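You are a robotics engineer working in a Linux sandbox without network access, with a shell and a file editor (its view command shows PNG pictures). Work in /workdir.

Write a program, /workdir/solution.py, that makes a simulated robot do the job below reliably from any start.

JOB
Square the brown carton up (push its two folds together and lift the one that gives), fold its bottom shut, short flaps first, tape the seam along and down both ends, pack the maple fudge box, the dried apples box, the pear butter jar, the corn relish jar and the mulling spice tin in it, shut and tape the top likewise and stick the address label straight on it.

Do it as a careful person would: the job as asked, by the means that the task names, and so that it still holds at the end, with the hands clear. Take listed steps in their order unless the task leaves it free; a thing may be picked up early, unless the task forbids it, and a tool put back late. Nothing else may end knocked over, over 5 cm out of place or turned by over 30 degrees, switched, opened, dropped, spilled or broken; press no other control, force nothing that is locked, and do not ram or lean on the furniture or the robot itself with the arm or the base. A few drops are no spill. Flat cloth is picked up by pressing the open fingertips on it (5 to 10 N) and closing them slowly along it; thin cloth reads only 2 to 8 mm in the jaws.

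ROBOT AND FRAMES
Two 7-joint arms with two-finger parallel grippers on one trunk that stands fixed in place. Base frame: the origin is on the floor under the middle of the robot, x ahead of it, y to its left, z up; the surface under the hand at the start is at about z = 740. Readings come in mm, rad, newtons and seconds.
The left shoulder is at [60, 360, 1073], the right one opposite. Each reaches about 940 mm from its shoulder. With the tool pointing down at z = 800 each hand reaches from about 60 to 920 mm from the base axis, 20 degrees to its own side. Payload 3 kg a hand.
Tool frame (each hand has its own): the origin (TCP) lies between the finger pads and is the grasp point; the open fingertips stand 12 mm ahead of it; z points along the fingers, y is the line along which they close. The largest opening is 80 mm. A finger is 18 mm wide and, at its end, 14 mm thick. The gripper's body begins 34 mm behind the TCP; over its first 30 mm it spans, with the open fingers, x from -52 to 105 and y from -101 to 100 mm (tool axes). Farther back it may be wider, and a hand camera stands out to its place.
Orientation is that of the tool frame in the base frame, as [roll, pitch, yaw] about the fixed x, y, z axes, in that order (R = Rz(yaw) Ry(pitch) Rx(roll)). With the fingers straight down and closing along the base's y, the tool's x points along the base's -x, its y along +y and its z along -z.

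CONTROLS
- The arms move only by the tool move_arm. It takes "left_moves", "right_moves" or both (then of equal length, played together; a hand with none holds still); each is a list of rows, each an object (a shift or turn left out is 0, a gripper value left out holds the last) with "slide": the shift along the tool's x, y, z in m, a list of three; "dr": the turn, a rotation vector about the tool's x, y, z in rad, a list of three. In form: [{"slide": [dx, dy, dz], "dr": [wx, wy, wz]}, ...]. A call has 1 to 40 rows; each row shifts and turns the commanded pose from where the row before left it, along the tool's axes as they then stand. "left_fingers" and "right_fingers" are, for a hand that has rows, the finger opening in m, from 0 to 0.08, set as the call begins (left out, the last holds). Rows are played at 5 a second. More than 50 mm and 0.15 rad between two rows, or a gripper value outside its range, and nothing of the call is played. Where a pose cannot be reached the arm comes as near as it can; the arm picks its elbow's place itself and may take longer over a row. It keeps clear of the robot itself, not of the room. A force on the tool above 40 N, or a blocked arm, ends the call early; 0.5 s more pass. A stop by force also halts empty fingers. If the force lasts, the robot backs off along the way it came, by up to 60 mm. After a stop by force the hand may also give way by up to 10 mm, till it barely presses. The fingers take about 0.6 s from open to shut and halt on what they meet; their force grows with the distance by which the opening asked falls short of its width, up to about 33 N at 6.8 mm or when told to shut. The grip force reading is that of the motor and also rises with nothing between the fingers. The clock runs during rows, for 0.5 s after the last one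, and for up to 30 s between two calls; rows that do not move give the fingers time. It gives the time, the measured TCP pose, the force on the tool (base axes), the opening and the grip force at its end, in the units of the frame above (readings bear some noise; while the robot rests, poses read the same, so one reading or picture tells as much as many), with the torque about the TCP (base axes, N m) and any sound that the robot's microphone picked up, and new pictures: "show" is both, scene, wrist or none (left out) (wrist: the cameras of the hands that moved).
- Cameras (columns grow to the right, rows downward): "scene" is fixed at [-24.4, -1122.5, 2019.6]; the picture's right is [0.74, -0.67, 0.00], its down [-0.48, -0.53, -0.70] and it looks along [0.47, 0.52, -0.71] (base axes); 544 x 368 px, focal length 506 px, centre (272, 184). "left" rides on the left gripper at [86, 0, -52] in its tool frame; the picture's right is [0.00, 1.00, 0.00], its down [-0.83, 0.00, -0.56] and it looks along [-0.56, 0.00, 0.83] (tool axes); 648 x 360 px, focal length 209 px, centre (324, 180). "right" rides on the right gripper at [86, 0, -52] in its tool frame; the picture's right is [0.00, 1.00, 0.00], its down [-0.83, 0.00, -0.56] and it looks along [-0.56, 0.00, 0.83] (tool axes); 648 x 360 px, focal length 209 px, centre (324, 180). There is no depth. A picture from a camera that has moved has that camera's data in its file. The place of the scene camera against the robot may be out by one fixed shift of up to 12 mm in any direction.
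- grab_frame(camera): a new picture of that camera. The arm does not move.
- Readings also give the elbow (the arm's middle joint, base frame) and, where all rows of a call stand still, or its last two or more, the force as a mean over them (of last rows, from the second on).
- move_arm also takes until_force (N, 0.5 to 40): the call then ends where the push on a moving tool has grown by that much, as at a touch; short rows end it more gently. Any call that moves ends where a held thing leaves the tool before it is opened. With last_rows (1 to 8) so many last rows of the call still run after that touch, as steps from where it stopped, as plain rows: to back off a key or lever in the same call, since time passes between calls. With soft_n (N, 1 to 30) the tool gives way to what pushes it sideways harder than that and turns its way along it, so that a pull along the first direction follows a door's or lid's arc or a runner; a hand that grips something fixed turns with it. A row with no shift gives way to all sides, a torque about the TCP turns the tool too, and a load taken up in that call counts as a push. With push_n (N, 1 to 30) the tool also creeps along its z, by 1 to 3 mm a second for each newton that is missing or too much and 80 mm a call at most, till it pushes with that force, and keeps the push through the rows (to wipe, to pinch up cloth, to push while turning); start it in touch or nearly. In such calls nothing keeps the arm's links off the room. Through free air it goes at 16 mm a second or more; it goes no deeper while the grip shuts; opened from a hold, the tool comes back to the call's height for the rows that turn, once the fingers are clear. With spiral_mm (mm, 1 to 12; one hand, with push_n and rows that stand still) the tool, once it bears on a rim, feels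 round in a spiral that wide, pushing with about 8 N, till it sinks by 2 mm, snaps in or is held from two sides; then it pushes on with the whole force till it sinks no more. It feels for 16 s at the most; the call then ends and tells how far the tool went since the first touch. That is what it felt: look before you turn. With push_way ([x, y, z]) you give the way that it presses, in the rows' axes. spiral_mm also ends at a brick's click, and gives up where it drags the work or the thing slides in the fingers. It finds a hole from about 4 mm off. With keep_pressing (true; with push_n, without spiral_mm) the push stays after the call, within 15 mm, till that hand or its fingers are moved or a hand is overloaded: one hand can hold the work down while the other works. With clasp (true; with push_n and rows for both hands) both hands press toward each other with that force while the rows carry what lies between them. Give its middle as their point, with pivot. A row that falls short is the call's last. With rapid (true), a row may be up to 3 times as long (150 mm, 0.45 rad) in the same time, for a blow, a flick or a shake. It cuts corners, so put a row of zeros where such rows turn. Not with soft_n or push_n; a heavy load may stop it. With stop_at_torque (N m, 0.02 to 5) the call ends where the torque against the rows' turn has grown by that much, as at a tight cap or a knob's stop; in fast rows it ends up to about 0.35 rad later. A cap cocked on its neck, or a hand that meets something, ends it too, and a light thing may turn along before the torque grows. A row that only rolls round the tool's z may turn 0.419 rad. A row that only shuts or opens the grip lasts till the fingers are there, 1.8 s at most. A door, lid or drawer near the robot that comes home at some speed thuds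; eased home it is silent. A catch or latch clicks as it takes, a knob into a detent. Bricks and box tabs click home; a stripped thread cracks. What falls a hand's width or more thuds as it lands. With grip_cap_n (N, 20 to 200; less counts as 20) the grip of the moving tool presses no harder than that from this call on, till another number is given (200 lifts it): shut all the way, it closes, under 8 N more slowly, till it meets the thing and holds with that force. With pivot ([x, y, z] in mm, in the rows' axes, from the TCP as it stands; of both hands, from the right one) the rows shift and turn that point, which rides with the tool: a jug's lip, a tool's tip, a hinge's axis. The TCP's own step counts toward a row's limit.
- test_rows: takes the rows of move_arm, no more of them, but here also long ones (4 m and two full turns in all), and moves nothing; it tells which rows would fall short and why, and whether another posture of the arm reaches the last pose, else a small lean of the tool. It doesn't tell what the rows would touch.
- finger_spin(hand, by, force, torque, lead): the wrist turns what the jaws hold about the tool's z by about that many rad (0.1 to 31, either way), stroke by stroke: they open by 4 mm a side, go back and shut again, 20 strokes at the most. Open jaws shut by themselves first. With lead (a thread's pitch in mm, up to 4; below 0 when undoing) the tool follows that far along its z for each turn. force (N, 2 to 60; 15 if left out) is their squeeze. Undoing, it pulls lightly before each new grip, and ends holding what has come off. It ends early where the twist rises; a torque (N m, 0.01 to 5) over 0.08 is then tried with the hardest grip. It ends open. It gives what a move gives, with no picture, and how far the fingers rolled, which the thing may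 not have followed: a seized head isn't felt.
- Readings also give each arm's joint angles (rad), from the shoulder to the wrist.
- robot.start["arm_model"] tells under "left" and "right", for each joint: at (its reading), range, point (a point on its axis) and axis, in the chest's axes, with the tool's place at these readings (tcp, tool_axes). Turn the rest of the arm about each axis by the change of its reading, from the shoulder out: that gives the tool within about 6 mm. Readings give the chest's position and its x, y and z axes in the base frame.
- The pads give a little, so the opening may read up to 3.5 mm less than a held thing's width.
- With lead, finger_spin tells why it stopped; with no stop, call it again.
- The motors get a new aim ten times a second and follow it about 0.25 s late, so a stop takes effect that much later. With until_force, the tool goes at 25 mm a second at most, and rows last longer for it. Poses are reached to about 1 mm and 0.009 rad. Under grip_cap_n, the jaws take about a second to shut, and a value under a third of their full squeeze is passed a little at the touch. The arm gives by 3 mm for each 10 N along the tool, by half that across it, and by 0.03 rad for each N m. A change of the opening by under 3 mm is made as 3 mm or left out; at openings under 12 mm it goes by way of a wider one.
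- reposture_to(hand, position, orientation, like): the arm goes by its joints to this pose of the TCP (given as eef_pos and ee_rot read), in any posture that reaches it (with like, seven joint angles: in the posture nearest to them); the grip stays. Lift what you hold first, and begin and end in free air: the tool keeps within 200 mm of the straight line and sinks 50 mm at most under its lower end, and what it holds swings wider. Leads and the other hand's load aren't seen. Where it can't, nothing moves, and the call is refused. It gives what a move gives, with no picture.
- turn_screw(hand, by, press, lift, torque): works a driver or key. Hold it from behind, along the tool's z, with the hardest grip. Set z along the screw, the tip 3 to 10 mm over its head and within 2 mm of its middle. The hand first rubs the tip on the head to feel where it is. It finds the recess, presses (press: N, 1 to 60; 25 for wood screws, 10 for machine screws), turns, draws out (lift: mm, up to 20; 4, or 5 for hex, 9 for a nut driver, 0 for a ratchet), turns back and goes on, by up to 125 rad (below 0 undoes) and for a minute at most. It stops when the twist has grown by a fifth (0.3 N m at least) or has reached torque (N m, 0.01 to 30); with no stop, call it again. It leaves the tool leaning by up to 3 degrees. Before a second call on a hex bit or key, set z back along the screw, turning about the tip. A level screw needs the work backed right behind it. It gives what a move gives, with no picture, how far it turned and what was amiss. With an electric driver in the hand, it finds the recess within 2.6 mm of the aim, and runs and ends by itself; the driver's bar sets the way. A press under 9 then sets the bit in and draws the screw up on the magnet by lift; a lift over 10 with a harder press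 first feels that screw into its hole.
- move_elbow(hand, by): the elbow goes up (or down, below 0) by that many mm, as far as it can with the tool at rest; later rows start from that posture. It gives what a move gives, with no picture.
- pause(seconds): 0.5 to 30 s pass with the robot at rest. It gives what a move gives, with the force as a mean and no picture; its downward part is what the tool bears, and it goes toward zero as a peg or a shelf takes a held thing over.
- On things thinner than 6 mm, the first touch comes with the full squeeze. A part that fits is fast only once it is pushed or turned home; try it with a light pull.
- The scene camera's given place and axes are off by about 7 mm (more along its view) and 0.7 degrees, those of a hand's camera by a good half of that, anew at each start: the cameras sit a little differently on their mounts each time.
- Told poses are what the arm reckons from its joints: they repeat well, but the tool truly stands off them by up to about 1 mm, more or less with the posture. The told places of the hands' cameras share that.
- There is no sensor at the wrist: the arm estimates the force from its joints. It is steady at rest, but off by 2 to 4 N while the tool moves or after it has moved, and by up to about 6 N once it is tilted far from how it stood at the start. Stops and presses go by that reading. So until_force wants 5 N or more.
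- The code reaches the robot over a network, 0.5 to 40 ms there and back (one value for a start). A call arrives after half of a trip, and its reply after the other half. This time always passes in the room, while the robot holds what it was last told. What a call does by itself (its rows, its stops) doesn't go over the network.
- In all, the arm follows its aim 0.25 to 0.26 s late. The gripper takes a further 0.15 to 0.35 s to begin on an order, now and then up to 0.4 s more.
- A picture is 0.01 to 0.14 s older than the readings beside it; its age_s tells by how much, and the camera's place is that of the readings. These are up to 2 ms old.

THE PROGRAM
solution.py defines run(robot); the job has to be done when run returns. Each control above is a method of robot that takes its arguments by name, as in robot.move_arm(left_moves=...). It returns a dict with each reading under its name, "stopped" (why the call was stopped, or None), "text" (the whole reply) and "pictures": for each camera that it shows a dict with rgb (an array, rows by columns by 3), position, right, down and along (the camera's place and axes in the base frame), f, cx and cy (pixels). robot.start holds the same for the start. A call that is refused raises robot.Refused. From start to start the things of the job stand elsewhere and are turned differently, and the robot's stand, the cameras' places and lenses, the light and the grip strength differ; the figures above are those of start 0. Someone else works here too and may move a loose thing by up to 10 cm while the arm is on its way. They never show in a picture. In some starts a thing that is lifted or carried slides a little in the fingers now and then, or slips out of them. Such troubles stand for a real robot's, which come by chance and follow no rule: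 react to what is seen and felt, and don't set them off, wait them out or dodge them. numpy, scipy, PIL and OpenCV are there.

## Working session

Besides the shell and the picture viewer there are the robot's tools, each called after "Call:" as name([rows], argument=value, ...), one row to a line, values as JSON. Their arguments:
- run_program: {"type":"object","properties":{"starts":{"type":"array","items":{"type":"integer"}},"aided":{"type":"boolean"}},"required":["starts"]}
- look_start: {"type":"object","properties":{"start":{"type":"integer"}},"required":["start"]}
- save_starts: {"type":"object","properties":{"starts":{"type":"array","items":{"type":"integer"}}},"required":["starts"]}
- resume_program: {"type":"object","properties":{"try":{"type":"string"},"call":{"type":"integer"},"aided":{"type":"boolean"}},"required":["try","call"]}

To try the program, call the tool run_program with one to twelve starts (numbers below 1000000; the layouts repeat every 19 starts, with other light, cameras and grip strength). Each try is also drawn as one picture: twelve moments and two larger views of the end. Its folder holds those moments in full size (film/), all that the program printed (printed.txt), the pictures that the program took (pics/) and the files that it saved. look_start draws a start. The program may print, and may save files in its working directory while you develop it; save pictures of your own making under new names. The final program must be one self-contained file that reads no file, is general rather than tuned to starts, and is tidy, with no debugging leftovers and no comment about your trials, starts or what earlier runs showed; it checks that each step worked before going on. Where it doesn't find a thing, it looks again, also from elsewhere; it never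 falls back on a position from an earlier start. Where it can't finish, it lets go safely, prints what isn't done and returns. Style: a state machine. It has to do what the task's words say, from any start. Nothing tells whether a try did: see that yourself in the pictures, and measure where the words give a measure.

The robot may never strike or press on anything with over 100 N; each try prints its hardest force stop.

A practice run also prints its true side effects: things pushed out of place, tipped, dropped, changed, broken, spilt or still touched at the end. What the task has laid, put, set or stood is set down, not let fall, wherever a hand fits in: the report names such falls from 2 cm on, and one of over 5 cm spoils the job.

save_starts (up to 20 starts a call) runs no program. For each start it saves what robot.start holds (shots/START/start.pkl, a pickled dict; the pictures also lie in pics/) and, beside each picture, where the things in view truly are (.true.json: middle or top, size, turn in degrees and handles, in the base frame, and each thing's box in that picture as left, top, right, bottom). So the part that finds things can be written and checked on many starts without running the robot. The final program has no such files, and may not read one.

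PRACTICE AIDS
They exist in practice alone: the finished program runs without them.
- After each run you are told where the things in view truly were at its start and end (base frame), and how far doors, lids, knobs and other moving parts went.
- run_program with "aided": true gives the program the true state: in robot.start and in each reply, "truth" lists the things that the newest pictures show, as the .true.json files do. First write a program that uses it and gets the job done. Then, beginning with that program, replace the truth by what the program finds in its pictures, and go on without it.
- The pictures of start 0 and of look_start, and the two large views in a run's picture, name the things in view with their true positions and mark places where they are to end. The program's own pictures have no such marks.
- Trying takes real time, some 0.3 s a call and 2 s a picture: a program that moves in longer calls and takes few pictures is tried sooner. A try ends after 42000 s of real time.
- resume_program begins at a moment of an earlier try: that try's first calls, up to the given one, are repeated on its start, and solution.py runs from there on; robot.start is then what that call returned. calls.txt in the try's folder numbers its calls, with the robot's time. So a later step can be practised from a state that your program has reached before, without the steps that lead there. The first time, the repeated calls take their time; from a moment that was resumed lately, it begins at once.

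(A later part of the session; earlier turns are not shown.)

```bash
cd /workdir && sed -n 1,330p src/70_job.py
```

```text
# ---------------------------------------------------------------- the job

ENDS = {LEFT: NEAR_END, RIGHT: FAR_END}
SIDES = {LEFT: LEFT_SIDE, RIGHT: RIGHT_SIDE}
STEPS = ("square the carton up", "fold the bottom shut", "tape the bottom", "pack the goods",
         "fold the top shut", "tape the top", "stick the label on")
PATIENCE = 5
LABEL_Y = -28.0


def nip(frame, along, height, pitch=40.0):
    """The pose with the fingertips at the edge of a sheet that runs along the x of a frame."""
    s, c = sin_cos(pitch)
    return tips_at(frame.at(along, 0, height), axes(frame.R[:, 0] * c - EZ * s, frame.R[:, 1]))


def clasp(frame, height, rolled, dip, gap):
    """The poses of two hands whose fingertips are a gap away from the long walls."""
    across = frame.R[:, 1]
    reach = HALF_WIDE + BOARD + gap + 9 * abs(sin_cos(dip)[0])
    return {hand: tips_at(frame.at(0, side * reach, height),
                          turn(across, -rolled) @ down(yaw_of(-side * across), 90 - dip))
            for hand, side in ((LEFT, -1), (RIGHT, 1))}


class Job(Skills):
    """The state machine: each state does one step, checks it and gives the name of the next."""

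    def __init__(self, robot):
        super().__init__(robot)
        self.state = self.resume = "survey"
        self.troubles = collections.Counter()
        self.visits = collections.Counter()
        self.done = set()
        self.shots, self.tools = [], []

    def step(self):
        """Runs one state. After a mishap the job goes on at the state that resume names."""
        state = self.state
        self.visits[state] += 1
        if state != "recover":
            self.resume = state
        try:
            require(self.visits[state] <= 30, "the step does not come to an end")
            self.state = getattr(self, state)()
        except (Trouble, self.body.robot.Refused) as trouble:
            print("%s: %s" % (state.replace("_", " "), trouble))
            self.troubles[state] += 1
            self.state = "recover" if self.troubles[state] <= PATIENCE else "give_up"

    def recover(self):
        """Gets the hands free and looks where everything is now, from other places if it has to."""
        self.let_go()
        if self.layout:
            self.look_round([STATIONS[(k - self.troubles["recover"]) % len(STATIONS)] for k in range(3)])
        return self.resume

    def give_up(self):
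        with contextlib.suppress(Trouble, self.body.robot.Refused):
            self.let_go()
        return "report"

    def report(self):
        missing = [step for step in STEPS if step not in self.done]
        print("Not done: " + "; ".join(missing) if missing else "The parcel is done.")

    # ---- making room

    def survey(self):
        """Looks at the table, from one more place each time, and plans where the work is done."""
        seen = len(self.shots) // 2
        for station in STATIONS[seen:max(3, seen + 1)]:
            self.shots += self.visit(station)
            self.tools += [(self.body.pose(hand), self.body.width(hand)) for hand in HANDS]
        require(self.eyes.calibrate(self.shots, self.tools), "the cameras do not see the finger pads")
        views = [self.eyes.develop(shot) for shot in self.shots]
        front, left = find_table_edges(views)
        area = front, 950, -500, left
        label, flat = find_label(views, area), find_flat_carton(views, area)
        gun = find_gun(views, (front, 950, -900, -300))
        require(label and flat and gun, "the label, the carton or the tape gun is not in sight")
        taken, goods = feeder_solids(label) + gun_solids(gun), the_goods()
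        for good in goods:
            _, good.frame = find_good(views, good.shape, area, taken)
            require(good.frame, "the %s is not in sight" % good.name)
            taken += good.solids()
        self.layout = Layout(self.body, (front, left), label, gun, flat, goods)
        self.shots = []
        return "clear"

    def clear(self):
        """Moves one good out of the way, till all stand where they can be packed from."""
        goods = [good for good in self.layout.goods if not self.layout.is_ready(good)]
        if not goods:
            return "drag"
        self.make_ready(sorted(goods, key=lambda good: -good.frame.p[1]))
        return "clear"

    def drag(self):
        """Draws the flat carton to where its near flaps stand out over the table's edge."""
        layout, body = self.layout, self.body

        def palm(frame, height):
            return tips_at(frame.at(110, 0, height), down(frame.yaw + 90))

        self.stand_by(LEFT)
        self.travel({RIGHT: palm(layout.flat, 160)}, fingers={RIGHT: 80})
        self.see_lying(self.eyes.look(RIGHT), [self.opened], 110)
        off = layout.flat_site.inv() @ layout.flat
        if abs(off.p[0]) < 12 and abs(off.p[1]) < 5 and abs(off.yaw) < 3:
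            return "square" if self.opened < 14 else "stand"
        body.go(RIGHT, palm(layout.flat, 70 + self.opened))
        if self.see_lying(self.eyes.look(RIGHT), [self.opened], 110):
            require(body.go(RIGHT, palm(layout.flat, 22), step=10, until_force=20), "the fingers met something")
            body.go(RIGHT, palm(layout.flat, 5), step=4)
            path = drag_path(layout.flat, layout.flat_site, layout.obstacles())
            body.go(RIGHT, *(palm(frame, 5) for frame in path), step=12, swing=3)
            layout.flat = layout.flat_site
            body.go(RIGHT, palm(layout.flat, 50), step=15)
        return "drag"

    # ---- squaring up

    def at_fold(self, hand, x, height, tilt=0.0):
        """The pose with the fingertips against a fold of the lying carton."""
        flat = self.layout.flat
        return tips_at(flat.at(x, 0, height), down(flat.yaw + (180 if hand == RIGHT else 0), tilt), edge=-9)

    def lifting_fold(self, opened, inward=0.0):
        """The pose that has the right fold raised by an angle."""
        s, c = sin_cos(opened)
        radius = np.interp(opened, (80, 100), (150, 140))
        lower = np.interp(opened, (80, 100), (7, -3))
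        return self.at_fold(RIGHT, HALF_LONG - inward + radius * c + BOARD * s, radius * s - lower)

    def square(self):
        """Pushes the two folds together and lifts the right one, which gives."""
        body = self.body

        def push(keys, **options):
            return body.follow({LEFT: [self.at_fold(LEFT, *left) for left, _ in keys],
                                RIGHT: [self.at_fold(RIGHT, *right) for _, right in keys]}, **options)

        def arc(angles):
            tilts = [min(28, angle / 2) for angle in angles]
            inward = np.interp(angles, (18, 30, 45), (12, 7, 5))
            body.follow({LEFT: [self.at_fold(LEFT, -110, 1 + 9 * tilt / 28, tilt) for tilt in tilts],
                         RIGHT: [self.lifting_fold(*key) for key in zip(angles, inward)]}, step=12, swing=4)

        self.resume = "clear"
        self.travel({LEFT: self.at_fold(LEFT, -122, 70), RIGHT: self.at_fold(RIGHT, 272, 70)},
                    fingers=dict.fromkeys(HANDS, 60))
        if not self.see_lying(self.eyes.look(*HANDS), [self.opened], 110):
            return "drag"
        require(push([((-122, 70), (272, 70)), ((-120, 6), (270, 6))], step=10, until_force=12),
                "the fingers met something beside the carton")
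        push([((-112, 3, -1), (260, 2, 2)), ((-108, -2, -1), (254, 2, 2)), ((-108, -2, -1), (224, 2, 2))], step=2)
        require(body.force(RIGHT) @ self.layout.flat.R[:, 0] > 12, "the folds are not between the hands")
        push([((-108, 0.3 * tilt - 2, tilt), (224, height, -tilt)) for height, tilt in
              ((2, 0), (6, 0), (10, 1), (15, 2), (20, 3), (25, 4), (30, 6), (40, 9))], step=2, swing=1)
        arc(np.arange(21, 76, 3))
        arc(np.arange(72, 23, -3))
        push([((-125, 12, 10), (262, 58, 0)), ((-135, 140, 0), (280, 140, 0))], step=15)
        self.see_lying(self.eyes.look(*HANDS), np.arange(2, 50, 6))
        require(self.opened > 14, "the carton has not opened")
        return "stand"

    def stand(self):
        """Holds the carton by a flap, bends it past square so that it stays open, and stands it up."""
        layout, body = self.layout, self.body

        def pinch(inside):
            flat = layout.flat
            return Pose(flat.at(35, inside - LONG_HINGE - FLAP, 2), axes(flat.R[:, 1], -flat.R[:, 0]))

        self.resume = "clear"
        self.travel({LEFT: self.at_fold(LEFT, -135, 160), RIGHT: self.at_fold(RIGHT, 280, 140)})
        body.go(LEFT, pinch(-60).raised(900), pinch(-45), opening=28)
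        body.settle(LEFT)
        self.see_lying(self.eyes.look(*HANDS), self.opened + np.array([-4, 0, 4]))
        require(pinch(10 + TIP).p[0] < layout.front - 2, "the flap does not stand out over the table's edge")
        require(body.go(LEFT, pinch(-25), pinch(10), step=8, until_force=10), "the fingers met the flap's edge")
        require(2 < body.grip(LEFT, 0) < 6, "the flap is not in the jaws")
        outward = layout.flat.R[:, 0]
        first = self.lifting_fold(self.opened).moved(outward * 15)
        body.go(RIGHT, first.moved(outward * 15 + EZ * 60), first, step=20, opening=60)
        angles = [*np.arange(self.opened, 135, 5), *np.arange(135, 64, -5)]
        body.go(RIGHT, *map(self.lifting_fold, angles), step=15)
        body.go(RIGHT, body.aim[RIGHT].moved(outward * 50), body.aim[RIGHT].moved(outward * 130 + EZ * 80))
        self.see_lying(self.eyes.look(RIGHT), np.arange(45, 100, 6))
        require(self.opened > 60, "the carton does not stay open")
        self.stand_by(RIGHT)

        grip, hinge = body.aim[LEFT], -outward
        body.shift(LEFT, EZ * 80, step=12)
        body.go(LEFT, *(Pose(grip.p + shift, turn(hinge, angle) @ grip.R)
                        for shift, angle in (((16, 30, 208), 45), ((36, 50, 288), 90))), step=15, swing=4)
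        site = level(*layout.work_site.p, FIRST_YAW)

        def hanging(height, lean):
            return Pose(site.at(-17, 74, height), turn(site.R[:, 0], lean) @ down(FIRST_YAW + 178))

        body.go(LEFT, hanging(285, 3), step=15, swing=5)
        require(body.width(LEFT) > 2, "the carton has slipped out")
        self.carton, self.resume = Carton(site, self.opened), "bottom_short"
        body.go(LEFT, hanging(258, 3), hanging(251, 0), step=4, until_force=8)
        body.grip(LEFT, 30)
        body.go(LEFT, hanging(330, 0))
        return "bottom_short"

    # ---- shutting

    def bottom_short(self):
        """Pushes both short flaps down at once, which also brings the carton square."""
        carton, body = self.carton, self.body

        def pushing(inside, height, tilt=55):
            return {hand: tips_at(carton.on_flap(end, 0, height, face=0) + heading(carton.inward(end)) * inside,
                                  down(carton.inward(end), tilt), inset=8) for hand, end in ENDS.items()}

        self.watch(skews=range(-4, 5))
        if not self.approach(pushing(-60, 110, 20), dict.fromkeys(HANDS, 40)):
            return "bottom_short"
        body.together([pushing(-60, 110, 20), pushing(-40, 55)], step=20)
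        body.together([pushing(*key) for key in ((-10, 55), (10, 53), (22, 46), (24, 30), (24, 15), (24, 0))], step=8)
        body.together([pushing(24, 30), pushing(-30, 70), pushing(-60, 130, 20)], step=20)
        carton.skew, carton.upper = 88, [0, 55, 0, 55]
        self.watch(dict.fromkeys(ENDS.values(), (0, 90)), range(-2, 3))
        require(min(carton.upper[end] for end in ENDS.values()) > 40, "a short flap has not stayed down")
        require(abs(carton.skew - 90) < 8, "the carton is not square")
        self.done.add("square the carton up")
        return "turn"

    def turn(self):
        """Turns the carton so that its seam points at the robot."""
        if within(self.carton.frame, self.layout.work_site, 14, 5):
            return "long_flaps"
        self.carry_by_flap(RIGHT_SIDE, self.layout.work_site)
        return "turn"

    def long_flaps(self):
        """Folds the long flaps over the short ones, and leaves the left hand on them."""
        carton, body = self.carton, self.body

        def over_short_flaps(height):
            return self.on_top(LEFT_SIDE, 0, -42, height)

        def right_flap(keys):
            return [self.on_flap(RIGHT_SIDE, *key, -28, 9 if key[0] > -40 else None) for key in keys]

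        def left_flap(keys):
            return [self.on_flap(LEFT_SIDE, *key, 20) for key in keys]

        def hook(angle, radius):
            finger = carton.frame.R[:, 1] * (40 + np.clip(angle / 3, 0, 4))
            return tips_at(carton.on_flap(LEFT_SIDE, angle, radius, 62) + finger,
                           down(carton.inward(NEAR_END), 28), edge=9)

        if not self.approach({LEFT: over_short_flaps(110), RIGHT: right_flap([(-50, 170, 40)])[0]},
                             {LEFT: 80, RIGHT: 70}):
            return "long_flaps"
        if carton.upper[RIGHT_SIDE] < -15:
            keys = [(-95, 120, 55), (-98, 58, 60), (-75, 56, 62), (-50, 58, 68), (-25, 54, 74), (0, 62, 78)]
        else:
            keys = [(-30, 100, 65), (-22, 72, 78), (0, 68, 78)]
        keys += [(15, 62, 78), (30, 57, 78), (45, 53, 78), (62, 49, 82), (78, 45, 86), (94, 42, 89)]
        body.go(RIGHT, *right_flap(keys[:2]), step=30)
        if carton.upper[LEFT_SIDE] < 20:
            body.go(LEFT, over_short_flaps(110), over_short_flaps(55), step=30)
            body.go(LEFT, over_short_flaps(-7), step=8)
        body.go(RIGHT, *right_flap(keys[2:]), step=6)
        body.go(LEFT, over_short_flaps(120), step=20)
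        if carton.upper[LEFT_SIDE] < -15:
            body.go(LEFT, *left_flap([(-40, 170, 20), (-95, 120, 50), (-98, 58, 55)]), step=30)
            body.go(LEFT, *left_flap([(angle, 56, 55) for angle in (-75, -50, -25, 0, 25)] + [(50, 52, 55)]), step=8)
            body.go(LEFT, *left_flap([(0, 80, 50), (-10, 130, 30)]), step=30)
        body.go(LEFT, hook(-8, 125), hook(-20, 66), step=30)
        body.go(LEFT, *(hook(*key) for key in ((0, 64), (20, 60), (45, 52), (70, 44), (92, 40))), step=6)
        across = carton.frame.R[:, 1]
        body.go(RIGHT, *(body.aim[RIGHT].moved(EZ * 8 + across * out) for out in (3, 73)), step=30)
        body.shift(LEFT, EZ * -7, step=4)
        carton.upper = list(SHUT)
        if not within(carton.frame, self.layout.work_site, 25, 8):
            body.shift(RIGHT, across * 100)
            self.draw_along(LEFT, self.layout.work_site)
        body.travel({RIGHT: self.watch_pose(RIGHT)}, TABLE + carton.top + 100, fingers={RIGHT: 80})
        self.see_carton(self.eyes.look(*HANDS), dict.fromkeys(SIDES.values(), (-30, 93)))
        require(min(carton.upper) > 60, "a long flap is not down")
        carton.upper = list(SHUT)
        self.done.add("fold the %s shut" % carton.upper_end)
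        self.stand_by(RIGHT)
        return "fetch_gun"

    # ---- taping

    def fetch_gun(self):
        """Lifts the tape gun, after towing it nearer if it lies out of reach."""
        self.resume = "long_flaps"
        self.look_at_gun()
        if not self.hand_reaches(self.layout.gun @ GUN_GRIP):
            self.tow_gun(self.gun_place())
        elif self.lift_gun():
            return "tape"
        return "fetch_gun"

    def tape(self):
        """Runs the tape up the far end, along the seam and down the near end, and cuts it."""
        carton, body = self.carton, self.body
        seam, across, _ = carton.frame.R.T
        self.resume = "long_flaps"
        body.go(RIGHT, GUN_READY @ self.gun_grip, step=15, swing=4)
        self.swing_gun(self.roller_pose(-150, -48, -22).moved(across * 130))
        self.roll((-140, -52, -22), step=20)
        self.roll((-130, -52, -22))

        far = self.bear_on((-126, -52), -22, (1, 0), SIDE_GIVE)
        for inside in (9, 13, 17, 21):
            self.roll((far + inside, -52, -22))
            if self.roller_push((1, 0)) > 6.5:
                break
        self.roll((far + inside, -8, -22))
        height = self.climb(far + inside, range(2, 46, 3), -22, 0.5 * self.roller_push((1, 0)))
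        self.roll((far + inside, height + 6, -18))
        height = self.climb(far + 18, range(height + 8, height + 24, 4), -10, 3)
        top = self.bear_on((far + 18, height - 3), -10, (0, -1), END_GIVE)
        top = self.roll_pressing([(far + 22, -10), (far + 32, -10), (far + 60, -10)], (0, -1), top)
        slid = top - ROLLER_RADIUS
        self.gun_grip = self.gun_grip.moved(-EX * slid)
```

```bash
cd /workdir && sed -n 330,600p src/70_job.py; cat src/dbg.py; cat mk.sh
```

```text
        self.gun_grip = self.gun_grip.moved(-EX * slid)
        far += 0.37 * slid
        top = self.roll_pressing([(far + 90, -10), (far + 115, -10)], (0, -1), ROLLER_RADIUS)

        body.shift(LEFT, EZ * 35 + seam * 20, step=8)
        body.settle(LEFT)
        body.shift(LEFT, seam * 20 - across * 140, opening=20)
        body.go(LEFT, *(self.on_top(LEFT_SIDE, 30, *key, 55) for key in ((-110, 40), (-62, 12))), step=30)
        body.go(LEFT, self.on_top(LEFT_SIDE, 30, -62, -9, 55), step=4)

        near = far + 2 * (HALF_LONG + BOARD + ROLLER_RADIUS)
        stretch = [(near - 100, -5), (near - 80, 0), (near - 55, 8), (near - 35, 14), (near - 20, 20)]
        top = self.roll_pressing(stretch, (0, -1), top)
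        self.roll((near - 6, top - 3, 30), (near + 5, 2, 45), (near + 7, -6, 65), (near + 7, -8, 86))
        near = self.bear_on((near + 3, -8), 86, (-1, 0), END_GIVE)
        near = self.roll_pressing([(-12, 86), (-22, 86), (-38, 86), (-56, 86)], (-1, 0), near)
        self.roll((near - 6, -56, 52))
        for lean in (44, 39, 35, 31, 27):
            self.roll((near - 6 + (44 - lean) * 0.3, -56, lean), swing=2)
            if body.heard("snap"):
                return "stow_gun"
        raise Trouble("the tape has not been cut")

    def stow_gun(self):
        """Brings the tape gun back to its place."""
        layout = self.layout
        if self.gun_grip:
            self.return_gun()
        self.look_at_gun()
        if within(layout.gun, layout.gun_home, 20, 6):
            self.gun_stowed = True
            return "check_tape"
        if within(layout.gun, layout.gun_home, 150, 40) or not self.hand_reaches(layout.gun @ GUN_GRIP):
            self.tow_gun(layout.gun_home)
        else:
            self.lift_gun()
        return "stow_gun"

    def check_tape(self):
        """Takes the hand off the flaps, and looks whether the tape covers the seam and reaches down both ends."""
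        carton, step = self.carton, "tape the " + self.carton.upper_end
        self.body.go(LEFT, self.body.aim[LEFT].ahead(-30), step=8)
        self.stand_by(*HANDS)
        seam, *ends = carton.tape_shown(self.watch())
        self.visits[step] += 1
        if seam > 0.85 and min(ends) > 0.6:
            self.done.add(step)
        elif self.visits[step] < 3:
            print("A stretch of tape is missing.")
            return "long_flaps"
        return "label" if carton.lower == SHUT else "flip"

    # ---- packing

    def flip(self):
        """Takes the carton between the fingertips of both hands and rolls it over."""
        carton, body = self.carton, self.body
        low, dip, squeeze = 104.0, 16.0, -4.0
        high = carton.top - BOARD / 2 - low
        if not self.approach(clasp(carton.frame, 250, 0, 55, 70), dict.fromkeys(HANDS, 80)):
            return "flip"
        start, goal = carton.frame, self.layout.work_site
        body.together([clasp(start, 190, 0, 35, 45), clasp(start, low + 30, 0, dip + 4, 20),
                       clasp(start, low, 0, dip, 12)], step=15)
        body.settle(*HANDS)
        body.together([clasp(start, low, 0, dip, squeeze)], step=4)
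        body.together([clasp(start, low + 40, 0, dip, squeeze)], step=6)
        body.together([clasp(start.toward(goal, min(1, rolled / 60)),
                             np.interp(rolled, (0, 40, 100, 180), (low + 40, 190, 180, high + 40)),
                             rolled, np.interp(rolled, (0, 90), (dip, -dip)), squeeze)
                       for rolled in range(10, 181, 10)], step=12, swing=4)
        body.together([clasp(goal, high, 180, -dip, squeeze)], step=6)
        body.together([clasp(goal, high, 180, -dip, 10)], step=4)
        carton.frame, carton.skew, carton.upper, carton.lower = goal, 180 - carton.skew, list(STRAIGHT), SHUT
        self.resume = "fold_out"
        body.together([clasp(goal, 150, 180, -25, 50), clasp(goal, 300, 180, -55, 110)])
        self.stand_by(*HANDS)
        self.watch(skews=range(-2, 3))
        return "fold_out"

    def fold_out(self):
        """Bends the long flaps outward, so that a hand fits into the carton."""
        carton, body = self.carton, self.body

        def spreading(angle, radius):
            edge = np.interp(angle, (-100, -50), (-9, 9))
            return {hand: tips_at(carton.on_flap(side, angle, radius, face=-1), down(carton.inward(side), 15), edge)
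                    for hand, side in SIDES.items()}

        if not self.approach(spreading(6, 115), dict.fromkeys(HANDS, 60)):
            return "fold_out"
        body.together([spreading(6, 115), spreading(8, 60)], step=15)
        body.together([spreading(*key) for key in ((0, 60), (-20, 58), (-45, 55), (-70, 52), (-90, 50),
                                                   (-105, 48), (-120, 46), (-135, 45), (-155, 45))], step=6)
        body.together([spreading(*key) for key in ((-120, 50), (-90, 55), (-60, 70), (-50, 130))], step=10)
        carton.upper = [-78, 0, -78, 0]
        self.watch(dict.fromkeys(SIDES.values(), (-110, 10)))
        require(max(carton.upper[side] for side in SIDES.values()) < -62, "a long flap has not stayed out")
        return "pack"

    def pack(self):
        """Puts the next good into the carton."""
        carton, body = self.carton, self.body
        good = next((good for good in self.layout.goods if not good.packed), None)
        if good is None:
            self.done.add("pack the goods")
            return "top_short"
        if not within(carton.frame, self.layout.work_site, 25, 8):
            self.carry_by_flap(FAR_END, self.layout.work_site)
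            return "pack"
        grasp = self.layout.packing_grasp(good, self.carton_room())
        if grasp is None:
            self.make_ready([good])
            return "pack"
        self.travel({RIGHT: self.beside()}, fingers={RIGHT: 80})
        if not self.take(LEFT, good, grasp):
            return "pack"
        x, y, pitch = SLOTS[good.name]
        facing = FAR_END if x > 0 else NEAR_END
        lowest = 82 + abs(pitch) / 4
        entry = carton.on_flap(LEFT_SIDE, carton.upper[LEFT_SIDE], FLAP)[2] - TABLE + 12 + good.shape.height

        def carried(x, y, height):
            pose = grasp_pose(good, carton.frame @ Pose((x, y, 0)), grasp._replace(yaw=carton.inward(facing)))
            return pose.raised(TABLE + height)

        def over_slot(height):
            outward = np.interp(height, (lowest, lowest + 14), (0, 6)) if y < 0 else 0
            return carried(x, y - outward, height)

        from_x, from_y, _ = carton.frame.inv() @ good.frame.p
        body.shift(LEFT, EZ * 25, step=8)
        body.travel({LEFT: carried((from_x + x) / 2 if from_y < -150 else from_x, min(from_y, -150), entry)},
                    TABLE + entry, step=30)
        body.go(LEFT, carried(x, -135, entry), over_slot(entry), step=30)
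        require(self.see_carton(self.eyes.look(*HANDS, hidden=self.load(LEFT))), "the carton has been moved")
        body.go(LEFT, over_slot(entry), step=20)
        body.settle(LEFT)
        require(body.go(LEFT, over_slot(lowest + 26), step=5, until_force=8), "the %s does not go in" % good.name)
        body.go(LEFT, over_slot(lowest + 14), over_slot(lowest), step=3, until_force=15)
        self.release(LEFT, 4)
        good.packed = True
        body.go(LEFT, body.aim[LEFT].raised(TABLE + 125), step=10)
        body.go(LEFT, body.aim[LEFT].raised(self.free_height))
        return "pack"

    def top_short(self):
        """Folds both short flaps down at once from above, so far that they stay low."""
        carton, body = self.carton, self.body

        def pushing(angle, radius):
            return {LEFT: self.on_flap(NEAR_END, angle, radius, 28),
                    RIGHT: self.on_flap(FAR_END, angle, radius, np.interp(angle, (-15, 20), (-4, 4)))}

        self.watch(dict.fromkeys(SIDES.values(), (-110, -40)))
        if not self.approach(pushing(-10, 115), dict.fromkeys(HANDS, 50)):
            return "top_short"
        body.together([pushing(-10, 115), pushing(-14, 60)], step=15)
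        body.together([pushing(*key) for key in ((0, 58), (20, 56), (45, 50), (70, 42), (90, 34),
                                                 (105, 30), (120, 30))], step=6)
        body.together([pushing(*key) for key in ((90, 28), (40, 40), (-10, 80), (-15, 130))], step=15)
        carton.upper[FAR_END] = carton.upper[NEAR_END] = 55
        self.watch(dict.fromkeys(ENDS.values(), (0, 90)))
        require(min(carton.upper[end] for end in ENDS.values()) > 35, "a short flap has not stayed down")
        return "long_flaps"

    # ---- the label

    def label(self):
        """Peels the label off its feeder and lays it on the carton, along the seam."""
        layout, carton, body = self.layout, self.carton, self.body
        lane = [part for key in ((-8, LABEL_HIGH + 18), (11, LABEL_HIGH))
                for part in hand_solids(20, nip(layout.label, *key))]
        if clearance(lane, self.carton_room()) < 10:
            return "shift_carton"
        self.travel({LEFT: nip(layout.label, -50, LABEL_HIGH + 90, 45), RIGHT: self.beside()},
                    fingers={LEFT: 80, RIGHT: 80})
        if not self.see_label(self.eyes.look(*HANDS)):
            return "label"
        sheet = layout.label.moved(EZ * LABEL_HIGH)
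        body.go(LEFT, nip(sheet, -20, 45), step=20, opening=20)
        body.go(LEFT, nip(sheet, -8, 18), nip(sheet, 11, 0), step=5)
        body.grip(LEFT, 0)
        peeled = [nip(sheet, 23 + run - (11 + run) / 2, (11 + run) * 0.866) for run in (30, 60, 95)]
        body.go(LEFT, *peeled, nip(sheet, 40, 130), step=4)
        self.see_carton(self.eyes.look(RIGHT))
        place = carton.frame @ level(LABEL_LONG / 2, LABEL_Y, carton.top, 180)
        body.go(LEFT, nip(sheet, 40, 160), nip(place, 42, 120), step=20, swing=4)
        body.settle(LEFT)
        body.go(LEFT, *(nip(place, *key) for key in ((42, 70), (38, 60), (28, 45), (20, 28), (15, 18))), step=4)
        body.grip(LEFT, 8)
        self.resume = "wipe"
        body.go(LEFT, nip(place, -10, 20), step=4)
        body.go(LEFT, nip(place, -40, 60), step=8)
        body.go(LEFT, self.on_top(NEAR_END, 70, LABEL_Y, 70, 30))
        return "wipe"

    def shift_carton(self):
        """Draws the shut carton out of the way of the hand that takes the label."""
        carton, body, layout = self.carton, self.body, self.layout
        lane = hand_solids(20, nip(layout.label, -8, LABEL_HIGH + 18))
        sites = [level(layout.front + 110, y, TABLE, 180) for y in range(-100, -400, -15)]
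        self.stand_by(LEFT)
        if self.approach({RIGHT: self.on_top(NEAR_END, 0, 0, 70)}, {RIGHT: 80}):
            body.go(RIGHT, self.on_top(NEAR_END, 0, 0, 8), step=20)
            body.go(RIGHT, self.on_top(NEAR_END, 0, 0, -6), step=4)
            self.draw_along(RIGHT, max(sites, key=lambda site: clearance(lane, carton.solids(site), 35.0)))
            body.shift(RIGHT, EZ * 65, step=15)
            self.watch()
        return "label"

    def wipe(self):
        """Holds the carton, presses the label down from its middle to both ends, and checks how it lies."""
        carton, body = self.carton, self.body

        def finger(x, height):
            return self.on_top(NEAR_END, x, LABEL_Y, height, 30)

        def holding(height):
            return self.on_top(RIGHT_SIDE, 0, 66, height, 65)

        body.travel({LEFT: finger(0, 30), RIGHT: holding(15)}, TABLE + carton.top + 80, fingers={LEFT: 0, RIGHT: 60})
        body.go(RIGHT, holding(-6), step=4)
        for opening in (0, 26, 48):
            body.grip(LEFT, opening)
            for end in (-1, 1):
                body.go(LEFT, finger(0, 8), finger(0, -3), finger(end * 60, -3), step=5)
                body.go(LEFT, finger(end * 60, 14), finger(0, 14), step=20)
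        body.together([{LEFT: finger(0, 80), RIGHT: holding(60)}], step=15)
        sheet = carton.find_label(self.watch())
        self.resume = "label"
        require(sheet, "the label is not on the carton")
        if abs(sheet.yaw) > 5:
            print("The label is %.0f degrees askew." % abs(sheet.yaw))
        self.done.add("stick the label on")
        return "finish"

    def finish(self):
        self.stand_by(*HANDS)
        return "report"


def run(robot):
    job = Job(robot)
    while job.state:
        job.step()


# ---------------------------------------------------------------- debugging
import io, pickle, base64, zlib, time, traceback
np.set_printoptions(precision=1, suppress=True, linewidth=200)
CHECKPOINT, STOP_AT, HOOK = None, (), None
TRUTH, NOW, RECORDS = {}, {}, []
def log(*a):
    with open("log.txt", "a") as f: print(*a, file=f)
def short(n):
    w = n.split()[2:]
    return ("k" if w[0] == "back" else w[0][0]) + w[1][0]
class Spy:
    def __init__(s, robot, n=0):
        s.robot, s.n, s.start, s.Refused, s.t, s.last = robot, n, robot.start, robot.Refused, 0, ""
    def __getattr__(s, name):
        def call(**k):
            try: r = getattr(s.robot, name)(**k)
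            finally: s.n += 1
            s.t = r.get("time_s", s.t)
            if name == "grab_frame":
                if s.last != name: NOW.clear()
                for t in r.get("truth", []): TRUTH[t["name"]] = NOW[t["name"]] = t
                r["pictures"][k["camera"]]["n"] = s.n
            else:
                out = "  #%d t=%.0f" % (s.n, s.t) + (" repose" if name == "reposture_to" else "")
                for h in HANDS:
                    if h + "_moves" in k or k.get("hand") == h:
                        p = np.array(r[h + "_eef_pos"])
                        out += " %s%s e%s F%s w%.1f" % (h[0].upper(), np.round(p).astype(int), p - s.body.aim[h].p, np.array(r[h + "_contact_force"]), r[h + "_width"])
                known = ("time_s", "left_", "right_", "chest", "left joints", "right joints", "stops so far")
                log(out, " | ".join(l for l in r["text"].split("\n") if not l.startswith(known))[:260])
            s.last = name
            return r
        return call
class Packer(pickle.Pickler):
    def persistent_id(s, o):
        if isinstance(o, Spy): return "SPY"
        if isinstance(o, type) and o.__name__ in globals() and o.__module__ == Pose.__module__: return o.__name__
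def pack_obj(o):
    f = io.BytesIO(); Packer(f).dump(o); return zlib.compress(f.getvalue())
def unpack_obj(b, spy=None):
    u = pickle.Unpickler(io.BytesIO(zlib.decompress(b))); u.persistent_load = lambda k: spy if k == "SPY" else globals()[k]
    return u.load()
_develop = Eyes.develop
def develop(s, shot):
    v = _develop(s, shot); v.meta = (shot[1].get("n"), shot[0], v.frame, s.gain[shot[0]], np.packbits(v.free)); return v
Eyes.develop = develop
def flaps_now():
    return " ".join(sorted("%s%d" % (short(n), t["now"]) for n, t in NOW.items() if "now" in t and n.startswith("brown carton") and t["now"] != 0))
def off(name, frame, key="centre"):
    t = NOW.get(name)
    return "-" if not t else "%s yaw%+.0f tilt%d" % (frame.inv() @ vec(*(t[key][0] if key == "handles" else t[key])), wrap(t["yaw"] - frame.yaw, 180), t["tilt"])
SCORE = [0]
_fit = fit
def fit(*a, **k):
    r = _fit(*a, **k); SCORE[0] = r[1]; return r
def spy_on(name, tell):
    inner = getattr(Skills, name)
    def outer(s, *a, **k):
        views = next(x for x in a if isinstance(x, list) and isinstance(x[0], View)); t0 = time.process_time()
        rec = dict(kind=name, state=s.state, views=[v.meta for v in views], args=copy.deepcopy([x for x in a if x is not views]), carton=copy.deepcopy(s.carton), flat=s.layout.flat, gun=s.layout.gun, truth=dict(NOW))
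        RECORDS.append(rec)
        try:
            r = inner(s, *a, **k); return r
        finally:
            rec["after"] = copy.deepcopy(s.carton)
            log(" >#%d %s %s sc%.2f %.1fs" % (s.body.robot.n, name, tell(s, *a), SCORE[0], time.process_time() - t0))
    setattr(Skills, name, outer)
spy_on("see_good", lambda s, g, *a: "%s %s %s true %s" % (g.name[:5], g.shape[:4] if g.fallen else "", g.frame.p[:2], off(g.name, g.frame)))
for _n in ("see_lying",): spy_on(_n, lambda s, *a: "%s %.1f op%d true %s %s" % (s.layout.flat.p[:2], s.layout.flat.yaw, s.opened, off("brown carton", s.layout.flat), flaps_now()))
spy_on("see_gun", lambda s, *a: "%s %.1f true %s" % (s.layout.gun.p[:2], s.layout.gun.yaw, off("red tape gun", s.layout.gun, "handles")))
spy_on("see_carton", lambda s, *a: "%s %.1f sk%d %s true %s %s" % (s.carton.frame.p[:2], s.carton.frame.yaw, s.carton.skew, np.array(s.carton.upper, int), off("brown carton", s.carton.frame), flaps_now()))
spy_on("see_label", lambda s, *a: "%s %.1f true %s" % (s.layout.label.p[:2], s.layout.label.yaw, off("address label", s.layout.label)))
def tell_on(cls, name, tell):
    inner = getattr(cls, name)
    def outer(s, *a, **k):
        r = inner(s, *a, **k); log(" >", name, tell(s, r, *a)); return r
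    setattr(cls, name, outer)
tell_on(Carton, "tape_shown", lambda s, r, *a: np.array(r) * 100)
tell_on(Carton, "find_label", lambda s, r, *a: r and "%s %.1f true %s" % (r.p, r.yaw, off("address label", s.frame)))
tell_on(Skills, "roll", lambda s, r, *a: "%s push %.1f %.1f" % (np.array(a[-1]), s.roller_push((1, 0)), s.roller_push((0, -1))))
def run(robot):
    if CHECKPOINT:
        spy = Spy(robot, CHECKPOINT[0]); job = unpack_obj(base64.b64decode(CHECKPOINT[1]), spy)
    else:
        spy = Spy(robot); job = Job(spy)
    spy.body = job.body
    if HOOK: HOOK(job)
    while job.state and job.state not in STOP_AT:
        state = job.state; t0 = time.time()
        log("== %s #%d t=%.0f" % (state, spy.n, spy.t))
        try: job.step()
        except Exception: print(traceback.format_exc()[-900:]); job.state = None
        if state == "survey" and job.layout:
            L = job.layout; NOW.update(TRUTH)
            log(" > edges", L.front, L.left, "sites", L.flat_site.p[:2], L.work_site.p[:2], "label", off("address label", L.label), "flat", off("brown carton", L.flat), "gun", off("red tape gun", L.gun, "handles"), *[off(g.name, g.frame)[:12] for g in L.goods])
        if job.state:
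            job.body.state = {k: v for k, v in job.body.state.items() if k not in ("pictures", "truth")}
            open("ck_%d_%s.bin" % (spy.n, job.state), "wb").write(pack_obj(job))
        open("seen.bin", "wb").write(pack_obj(RECORDS))
        log("   (%.0f s)" % (time.time() - t0))
    print("ended #%d t=%.0f" % (spy.n, spy.t))
def _hang(s, views, _f=Skills.see_gun_hanging):
    t0 = time.process_time()
    RECORDS.append(dict(kind="hanging", views=[v.meta for v in views], tool=s.body.pose(RIGHT), truth=dict(NOW), carton=copy.deepcopy(s.carton)))
    r = _f(s, views); t = NOW.get("red tape gun"); G = s.body.pose(RIGHT) @ GUN_GRIP.inv()
    log(" >#%d hanging %s true %s %.1fs" % (s.body.robot.n, r, t and "%s %s in fit %s" % (G.inv() @ vec(*t["handles"][0]), G.inv() @ vec(*t["centre"]), s.held_gun.inv() @ vec(*t["centre"])), time.process_time() - t0))
    RECORDS[-1]["grip"] = s.gun_grip
    return r
Skills.see_gun_hanging = _hang
#!/bin/bash
# mk.sh [stop states, comma separated | -] [checkpoint file | -] [extra file]
cd /workdir; cat src/[0-9]*.py src/dbg.py > solution.py
[ -n "$1" ] && [ "$1" != "-" ] && echo "STOP_AT = '$1'.split(',')" >> solution.py
if [ -n "$2" ] && [ "$2" != "-" ]; then f=$(ls $2 | head -1); n=$(basename $f | cut -d_ -f2); echo "CHECKPOINT = ($n, '$(base64 -w0 $f)')" >> solution.py; echo "resume $(basename $(dirname $f)) call $n"; fi
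[ -n "$3" ] && cat $3 >> solution.py
python3 -c "import ast;ast.parse(open('solution.py').read())"
```

```bash
cd /workdir && cat src/10_geom.py src/45_body.py
```

```text
import collections
import contextlib
import copy
import functools
import itertools
import math

import cv2
import numpy as np
from scipy import ndimage, optimize, spatial
from scipy.spatial.transform import Rotation

LEFT, RIGHT = "left", "right"
HANDS = (LEFT, RIGHT)
EX, EY, EZ = np.eye(3)
TABLE = 740.0
TIP = 12.0


# ---------------------------------------------------------------- geometry

def vec(*values):
    return np.array(values, float)


def unit(v):
    v = np.asarray(v, float)
    return v / np.linalg.norm(v)


def turn(axis, degrees):
    """Rotation matrix about an axis."""
    return Rotation.from_rotvec(unit(axis) * math.radians(degrees)).as_matrix()


def heading(degrees):
    """Level unit vector at this yaw."""
    return vec(math.cos(math.radians(degrees)), math.sin(math.radians(degrees)), 0)


def yaw_of(v):
    return math.degrees(math.atan2(v[1], v[0]))


def wrap(degrees, period=360.0):
    return (degrees + period / 2) % period - period / 2


def axes(z, x=None, y=None):
    """Tool axes from the fingers' direction and a hint for x or y."""
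    z = unit(z)
    if x is None:
        x = np.cross(y, z)
    x = np.asarray(x, float)
    x = unit(x - z * (x @ z))
    return np.column_stack([x, np.cross(z, x), z])


def down(yaw=0.0, tilt=0.0):
    """Fingers down with the camera looking toward this yaw, and tilted that way."""
    return turn(heading(yaw - 90), tilt) @ axes(-EZ, -heading(yaw))


def sin_cos(degrees):
    return math.sin(math.radians(degrees)), math.cos(math.radians(degrees))


class Pose:
    """A rigid frame: origin p in mm and axes R."""

    def __init__(self, p=(0, 0, 0), R=np.eye(3)):
        self.p = np.array(p, float)
        self.R = np.array(R, float)

    def __matmul__(self, other):
        if isinstance(other, Pose):
            return Pose(self.p + self.R @ other.p, self.R @ other.R)
        return np.asarray(other, float) @ self.R.T + self.p

    def inv(self):
        return Pose(-self.R.T @ self.p, self.R.T)

    def at(self, *point):
        return self @ vec(*point)

    def moved(self, shift):
        return Pose(self.p + shift, self.R)

    def ahead(self, mm):
        return self.moved(self.R[:, 2] * mm)

    def raised(self, z):
        return Pose((self.p[0], self.p[1], z), self.R)

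    def swung(self, centre, axis, degrees):
        R = turn(axis, degrees)
        return Pose(centre + R @ (self.p - centre), R @ self.R)

    def gap(self, other):
        """Distance in mm and angle in degrees to another pose."""
        angle = Rotation.from_matrix(self.R.T @ other.R).magnitude()
        return float(np.linalg.norm(self.p - other.p)), math.degrees(angle)

    def toward(self, other, share):
        rotvec = Rotation.from_matrix(self.R.T @ other.R).as_rotvec()
        R = self.R @ Rotation.from_rotvec(rotvec * share).as_matrix()
        return Pose(self.p + (other.p - self.p) * share, R)

    @property
    def yaw(self):
        return yaw_of(self.R[:, 0])


def level(x, y, z, yaw):
    return Pose((x, y, z), turn(EZ, yaw))


def tips_at(point, R, edge=0.0, inset=0.0):
    """The tool pose with the fingertips at a point; edge picks a spot across their width."""
    return Pose(point - R @ vec(edge, 0, TIP - inset), R)


class Chain:
    """Kinematics of one arm, from the model that the robot gives."""

    def __init__(self, model, chest):
        self.rest = np.array(model["at"])
        self.low, self.high = np.array(model["range"]).T
        self.points = chest @ np.array(model["point"])
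        self.axes = np.array([unit(chest.R @ a) for a in model["axis"]])
        tool = Rotation.from_matrix(np.array(model["tool_axes"]).T).as_matrix()
        self.tool = chest @ Pose(model["tcp"], tool)

    def forward(self, q):
        """Tool pose, joint points and joint axes at these angles."""
        turns = Rotation.from_rotvec(self.axes * (q - self.rest)[:, None]).as_matrix()
        R, p = np.eye(3), np.zeros(3)
        points, joint_axes = np.empty((7, 3)), np.empty((7, 3))
        for i in range(7):
            points[i], joint_axes[i] = R @ self.points[i] + p, R @ self.axes[i]
            R = R @ turns[i]
            p = points[i] - R @ self.points[i]
        return Pose(p, R) @ self.tool, points, joint_axes

    def solve(self, goal, q, margin=0.06, rounds=40):
        """Joint angles near q that reach the goal, or None."""
        q = np.array(q, float)
        low, high = self.low + margin, self.high - margin
        high[3], low[3] = self.high[3] - margin, 0.55
        for _ in range(rounds):
            tool, points, joint_axes = self.forward(q)
            twist = Rotation.from_matrix(goal.R @ tool.R.T).as_rotvec()
            error = np.r_[(goal.p - tool.p) / 300, twist]
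            if np.abs(error).max() < 2e-3:
                return q
            J = np.vstack([np.cross(joint_axes, tool.p - points).T / 300, joint_axes.T])
            for _ in range(2):
                step = J.T @ np.linalg.solve(J @ J.T + 2e-3 * np.eye(6), error)
                J = J * ~(((q <= low) & (step < 0)) | ((q >= high) & (step > 0)))
            q = np.clip(q + step * min(1, 0.4 / max(np.abs(step).max(), 1e-9)), low, high)
        return None


# ---------------------------------------------------------------- the robot

REST = {LEFT: Pose((520, 330, 1060), down(0)), RIGHT: Pose((540, -480, 1060), down(0))}
REST_JOINTS = np.radians([0, 0, 0, 130, 0, 50, 0])
MIDDLE_YAW = {LEFT: -75.0, RIGHT: 50.0}
YAW_RANGE = 150.0


class Trouble(Exception):
    """A step did not work as planned."""


class Body:
    """The two arms, moved along poses given in the base frame."""

    def __init__(self, robot):
        self.robot = robot
        self.state = robot.start
        self.aim = {hand: self.pose(hand) for hand in HANDS}
        chest = Pose(robot.start["chest position"])
        self.chain = {hand: Chain(robot.start["arm_model"][hand], chest) for hand in HANDS}

    def pose(self, hand):
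        R = Rotation.from_euler("xyz", self.state[hand + "_ee_rot"]).as_matrix()
        return Pose(self.state[hand + "_eef_pos"], R)

    def force(self, hand):
        return np.array(self.state[hand + "_contact_force"])

    def width(self, hand):
        return self.state[hand + "_width"]

    def joints(self, hand):
        return np.array(self.state[hand + "_joint angles"])

    def heard(self, sound):
        return any(line.startswith("heard") and sound in line for line in self.state["text"].split("\n"))

    def reaches(self, hand, pose):
        if abs(wrap(look_yaw(pose) - MIDDLE_YAW[hand])) > YAW_RANGE:
            return False
        return self.chain[hand].solve(pose, REST_JOINTS) is not None

    def solids(self, hand):
        """The gripper, then the wrist and the forearm."""
        tool = self.pose(hand)
        points = self.chain[hand].forward(self.joints(hand))[1]
        forearm = points[3] - points[5]
        return hand_solids(self.width(hand), tool) + [
            drum(0, 0, 55, -270, -100, tool),
            drum(0, 0, 70, -70, np.linalg.norm(forearm), Pose(points[5], axes(forearm, EZ)))]

    def settle(self, *hands):
        """In free air, takes the measured poses as the commanded ones."""
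        for hand in hands:
            self.aim[hand] = self.pose(hand)

    def play(self, tracks, fingers=None, **options):
        """Plays one pose a row for each hand; gives False if a touch that was asked for ended it."""
        count = len(next(iter(tracks.values())))
        for first in range(0, count, 40):
            call = dict(options)
            for hand, poses in tracks.items():
                steps = [a.inv() @ b for a, b in zip([self.aim[hand]] + poses[first:], poses[first:first + 40])]
                call[hand + "_moves"] = [{"slide": (step.p / 1000).tolist(),
                                          "dr": Rotation.from_matrix(step.R).as_rotvec().tolist()}
                                         for step in steps]
                self.aim[hand] = poses[first + len(steps) - 1]
                if fingers and hand in fingers and first == 0:
                    call[hand + "_fingers"] = fingers[hand] / 1000
            self.state = self.robot.move_arm(**call)
            short = "short by" in self.state["text"]
            if short or self.state["stopped"]:
                self.settle(*tracks)
                if short or "until_force" not in options:
                    raise Trouble("a move was cut short: %s" % (self.state["stopped"] or "out of reach"))
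                return False
        return True

    def follow(self, paths, step=40.0, swing=8.0, **options):
        """Moves hands through equally many waypoints, by step mm and swing degrees a row at most."""
        tracks = {hand: [] for hand in paths}
        last = {hand: self.aim[hand] for hand in paths}
        for waypoints in zip(*paths.values()):
            gaps = [last[hand].gap(pose) for hand, pose in zip(paths, waypoints)]
            rows = max(1, *(math.ceil(max(mm / step, deg / swing) - 1e-6) for mm, deg in gaps))
            for hand, pose in zip(paths, waypoints):
                tracks[hand] += [last[hand].toward(pose, (i + 1) / rows) for i in range(rows)]
                last[hand] = pose
        return self.play(tracks, **options)

    def together(self, keys, **options):
        """Moves both hands through a list of {hand: pose}."""
        return self.follow({hand: [key[hand] for key in keys] for hand in HANDS}, **options)

    def go(self, hand, *poses, opening=None, **options):
        fingers = None if opening is None else {hand: opening}
        return self.follow({hand: poses}, fingers=fingers, **options)

    def shift(self, hand, by, **options):
        return self.go(hand, self.aim[hand].moved(by), **options)

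    def route(self, hand, pose, height):
        """Waypoints up to a height, over and down to a pose, the wrist turning the way it can."""
        start = self.aim[hand]
        first = start.raised(max(start.p[2], height))
        last = pose.raised(max(pose.p[2], height))
        a, b = (wrap(look_yaw(end) - MIDDLE_YAW[hand]) for end in (start, pose))
        halfway = first.swung(first.p, EZ, (b - a) / 2).toward(last.swung(last.p, EZ, (a - b) / 2), 0.5)
        return [first, halfway, last, pose]

    def travel(self, poses, height, **options):
        """Takes one or both hands through free air to these poses."""
        self.follow({hand: self.route(hand, pose, height) for hand, pose in poses.items()}, **options)
        self.settle(*poses)

    def rest(self, hand, pose=None):
        """Goes by the joints to the usual posture, from free air."""
        pose = pose or REST[hand]
        like = self.chain[hand].solve(pose, REST_JOINTS)
        self.state = self.robot.reposture_to(
            hand=hand, position=pose.p.tolist(), like=(REST_JOINTS if like is None else like).tolist(),
            orientation=Rotation.from_matrix(pose.R).as_euler("xyz").tolist())
        self.settle(hand)

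    def grip(self, hand, opening, **options):
        """Sets the opening with the hand at rest, and gives the width that results."""
        self.play({hand: [self.aim[hand]] * 3}, {hand: opening}, **options)
        return self.width(hand)


def look_yaw(pose):
    """The yaw that a hand faces, as down() takes it."""
    return yaw_of(pose.R[:, 1]) - 90


class Eyes:
    """The hands' cameras, corrected for their mounts and their colour casts."""

    def __init__(self, body):
        self.body = body
        self.mount = {hand: Pose() for hand in HANDS}
        self.gain = {hand: np.ones(3) for hand in HANDS}

    def shoot(self, hand):
        picture = self.body.robot.grab_frame(camera=hand)["pictures"][hand]
        other = RIGHT if hand == LEFT else LEFT
        return hand, picture, self.body.solids(hand)[:8] + self.body.solids(other)

    def develop(self, shot):
        hand, picture, robot_parts = shot
        view = View(picture, self.mount[hand], self.gain[hand])
        view.cover(robot_parts)
        return view

    def look(self, *hands, hidden=()):
        views = [self.develop(self.shoot(hand)) for hand in hands]
        for view in views:
            view.cover(hidden)
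        return views

    def calibrate(self, shots, tools):
        """Takes shots of the table, each with its tool pose and opening; tells whether it worked."""
        views = [self.develop(shot) for shot in shots]
        mounts = find_mounts([(shot[0], view, *tool) for shot, view, tool in zip(shots, views, tools)])
        if mounts is None:
            return False
        grid = table_grid(np.arange(600, 900, 6), np.arange(-600, 280, 6), TABLE)
        for hand in HANDS:
            wood = np.vstack([view.read(view.rgb, grid)[view.read(view.free, grid) > 0]
                              for shot, view in zip(shots, views) if shot[0] == hand])
            self.mount[hand] = self.mount[hand] @ mounts[hand]
            self.gain[hand] = self.gain[hand] * WOOD / np.median(wood, 0)
        return True
```

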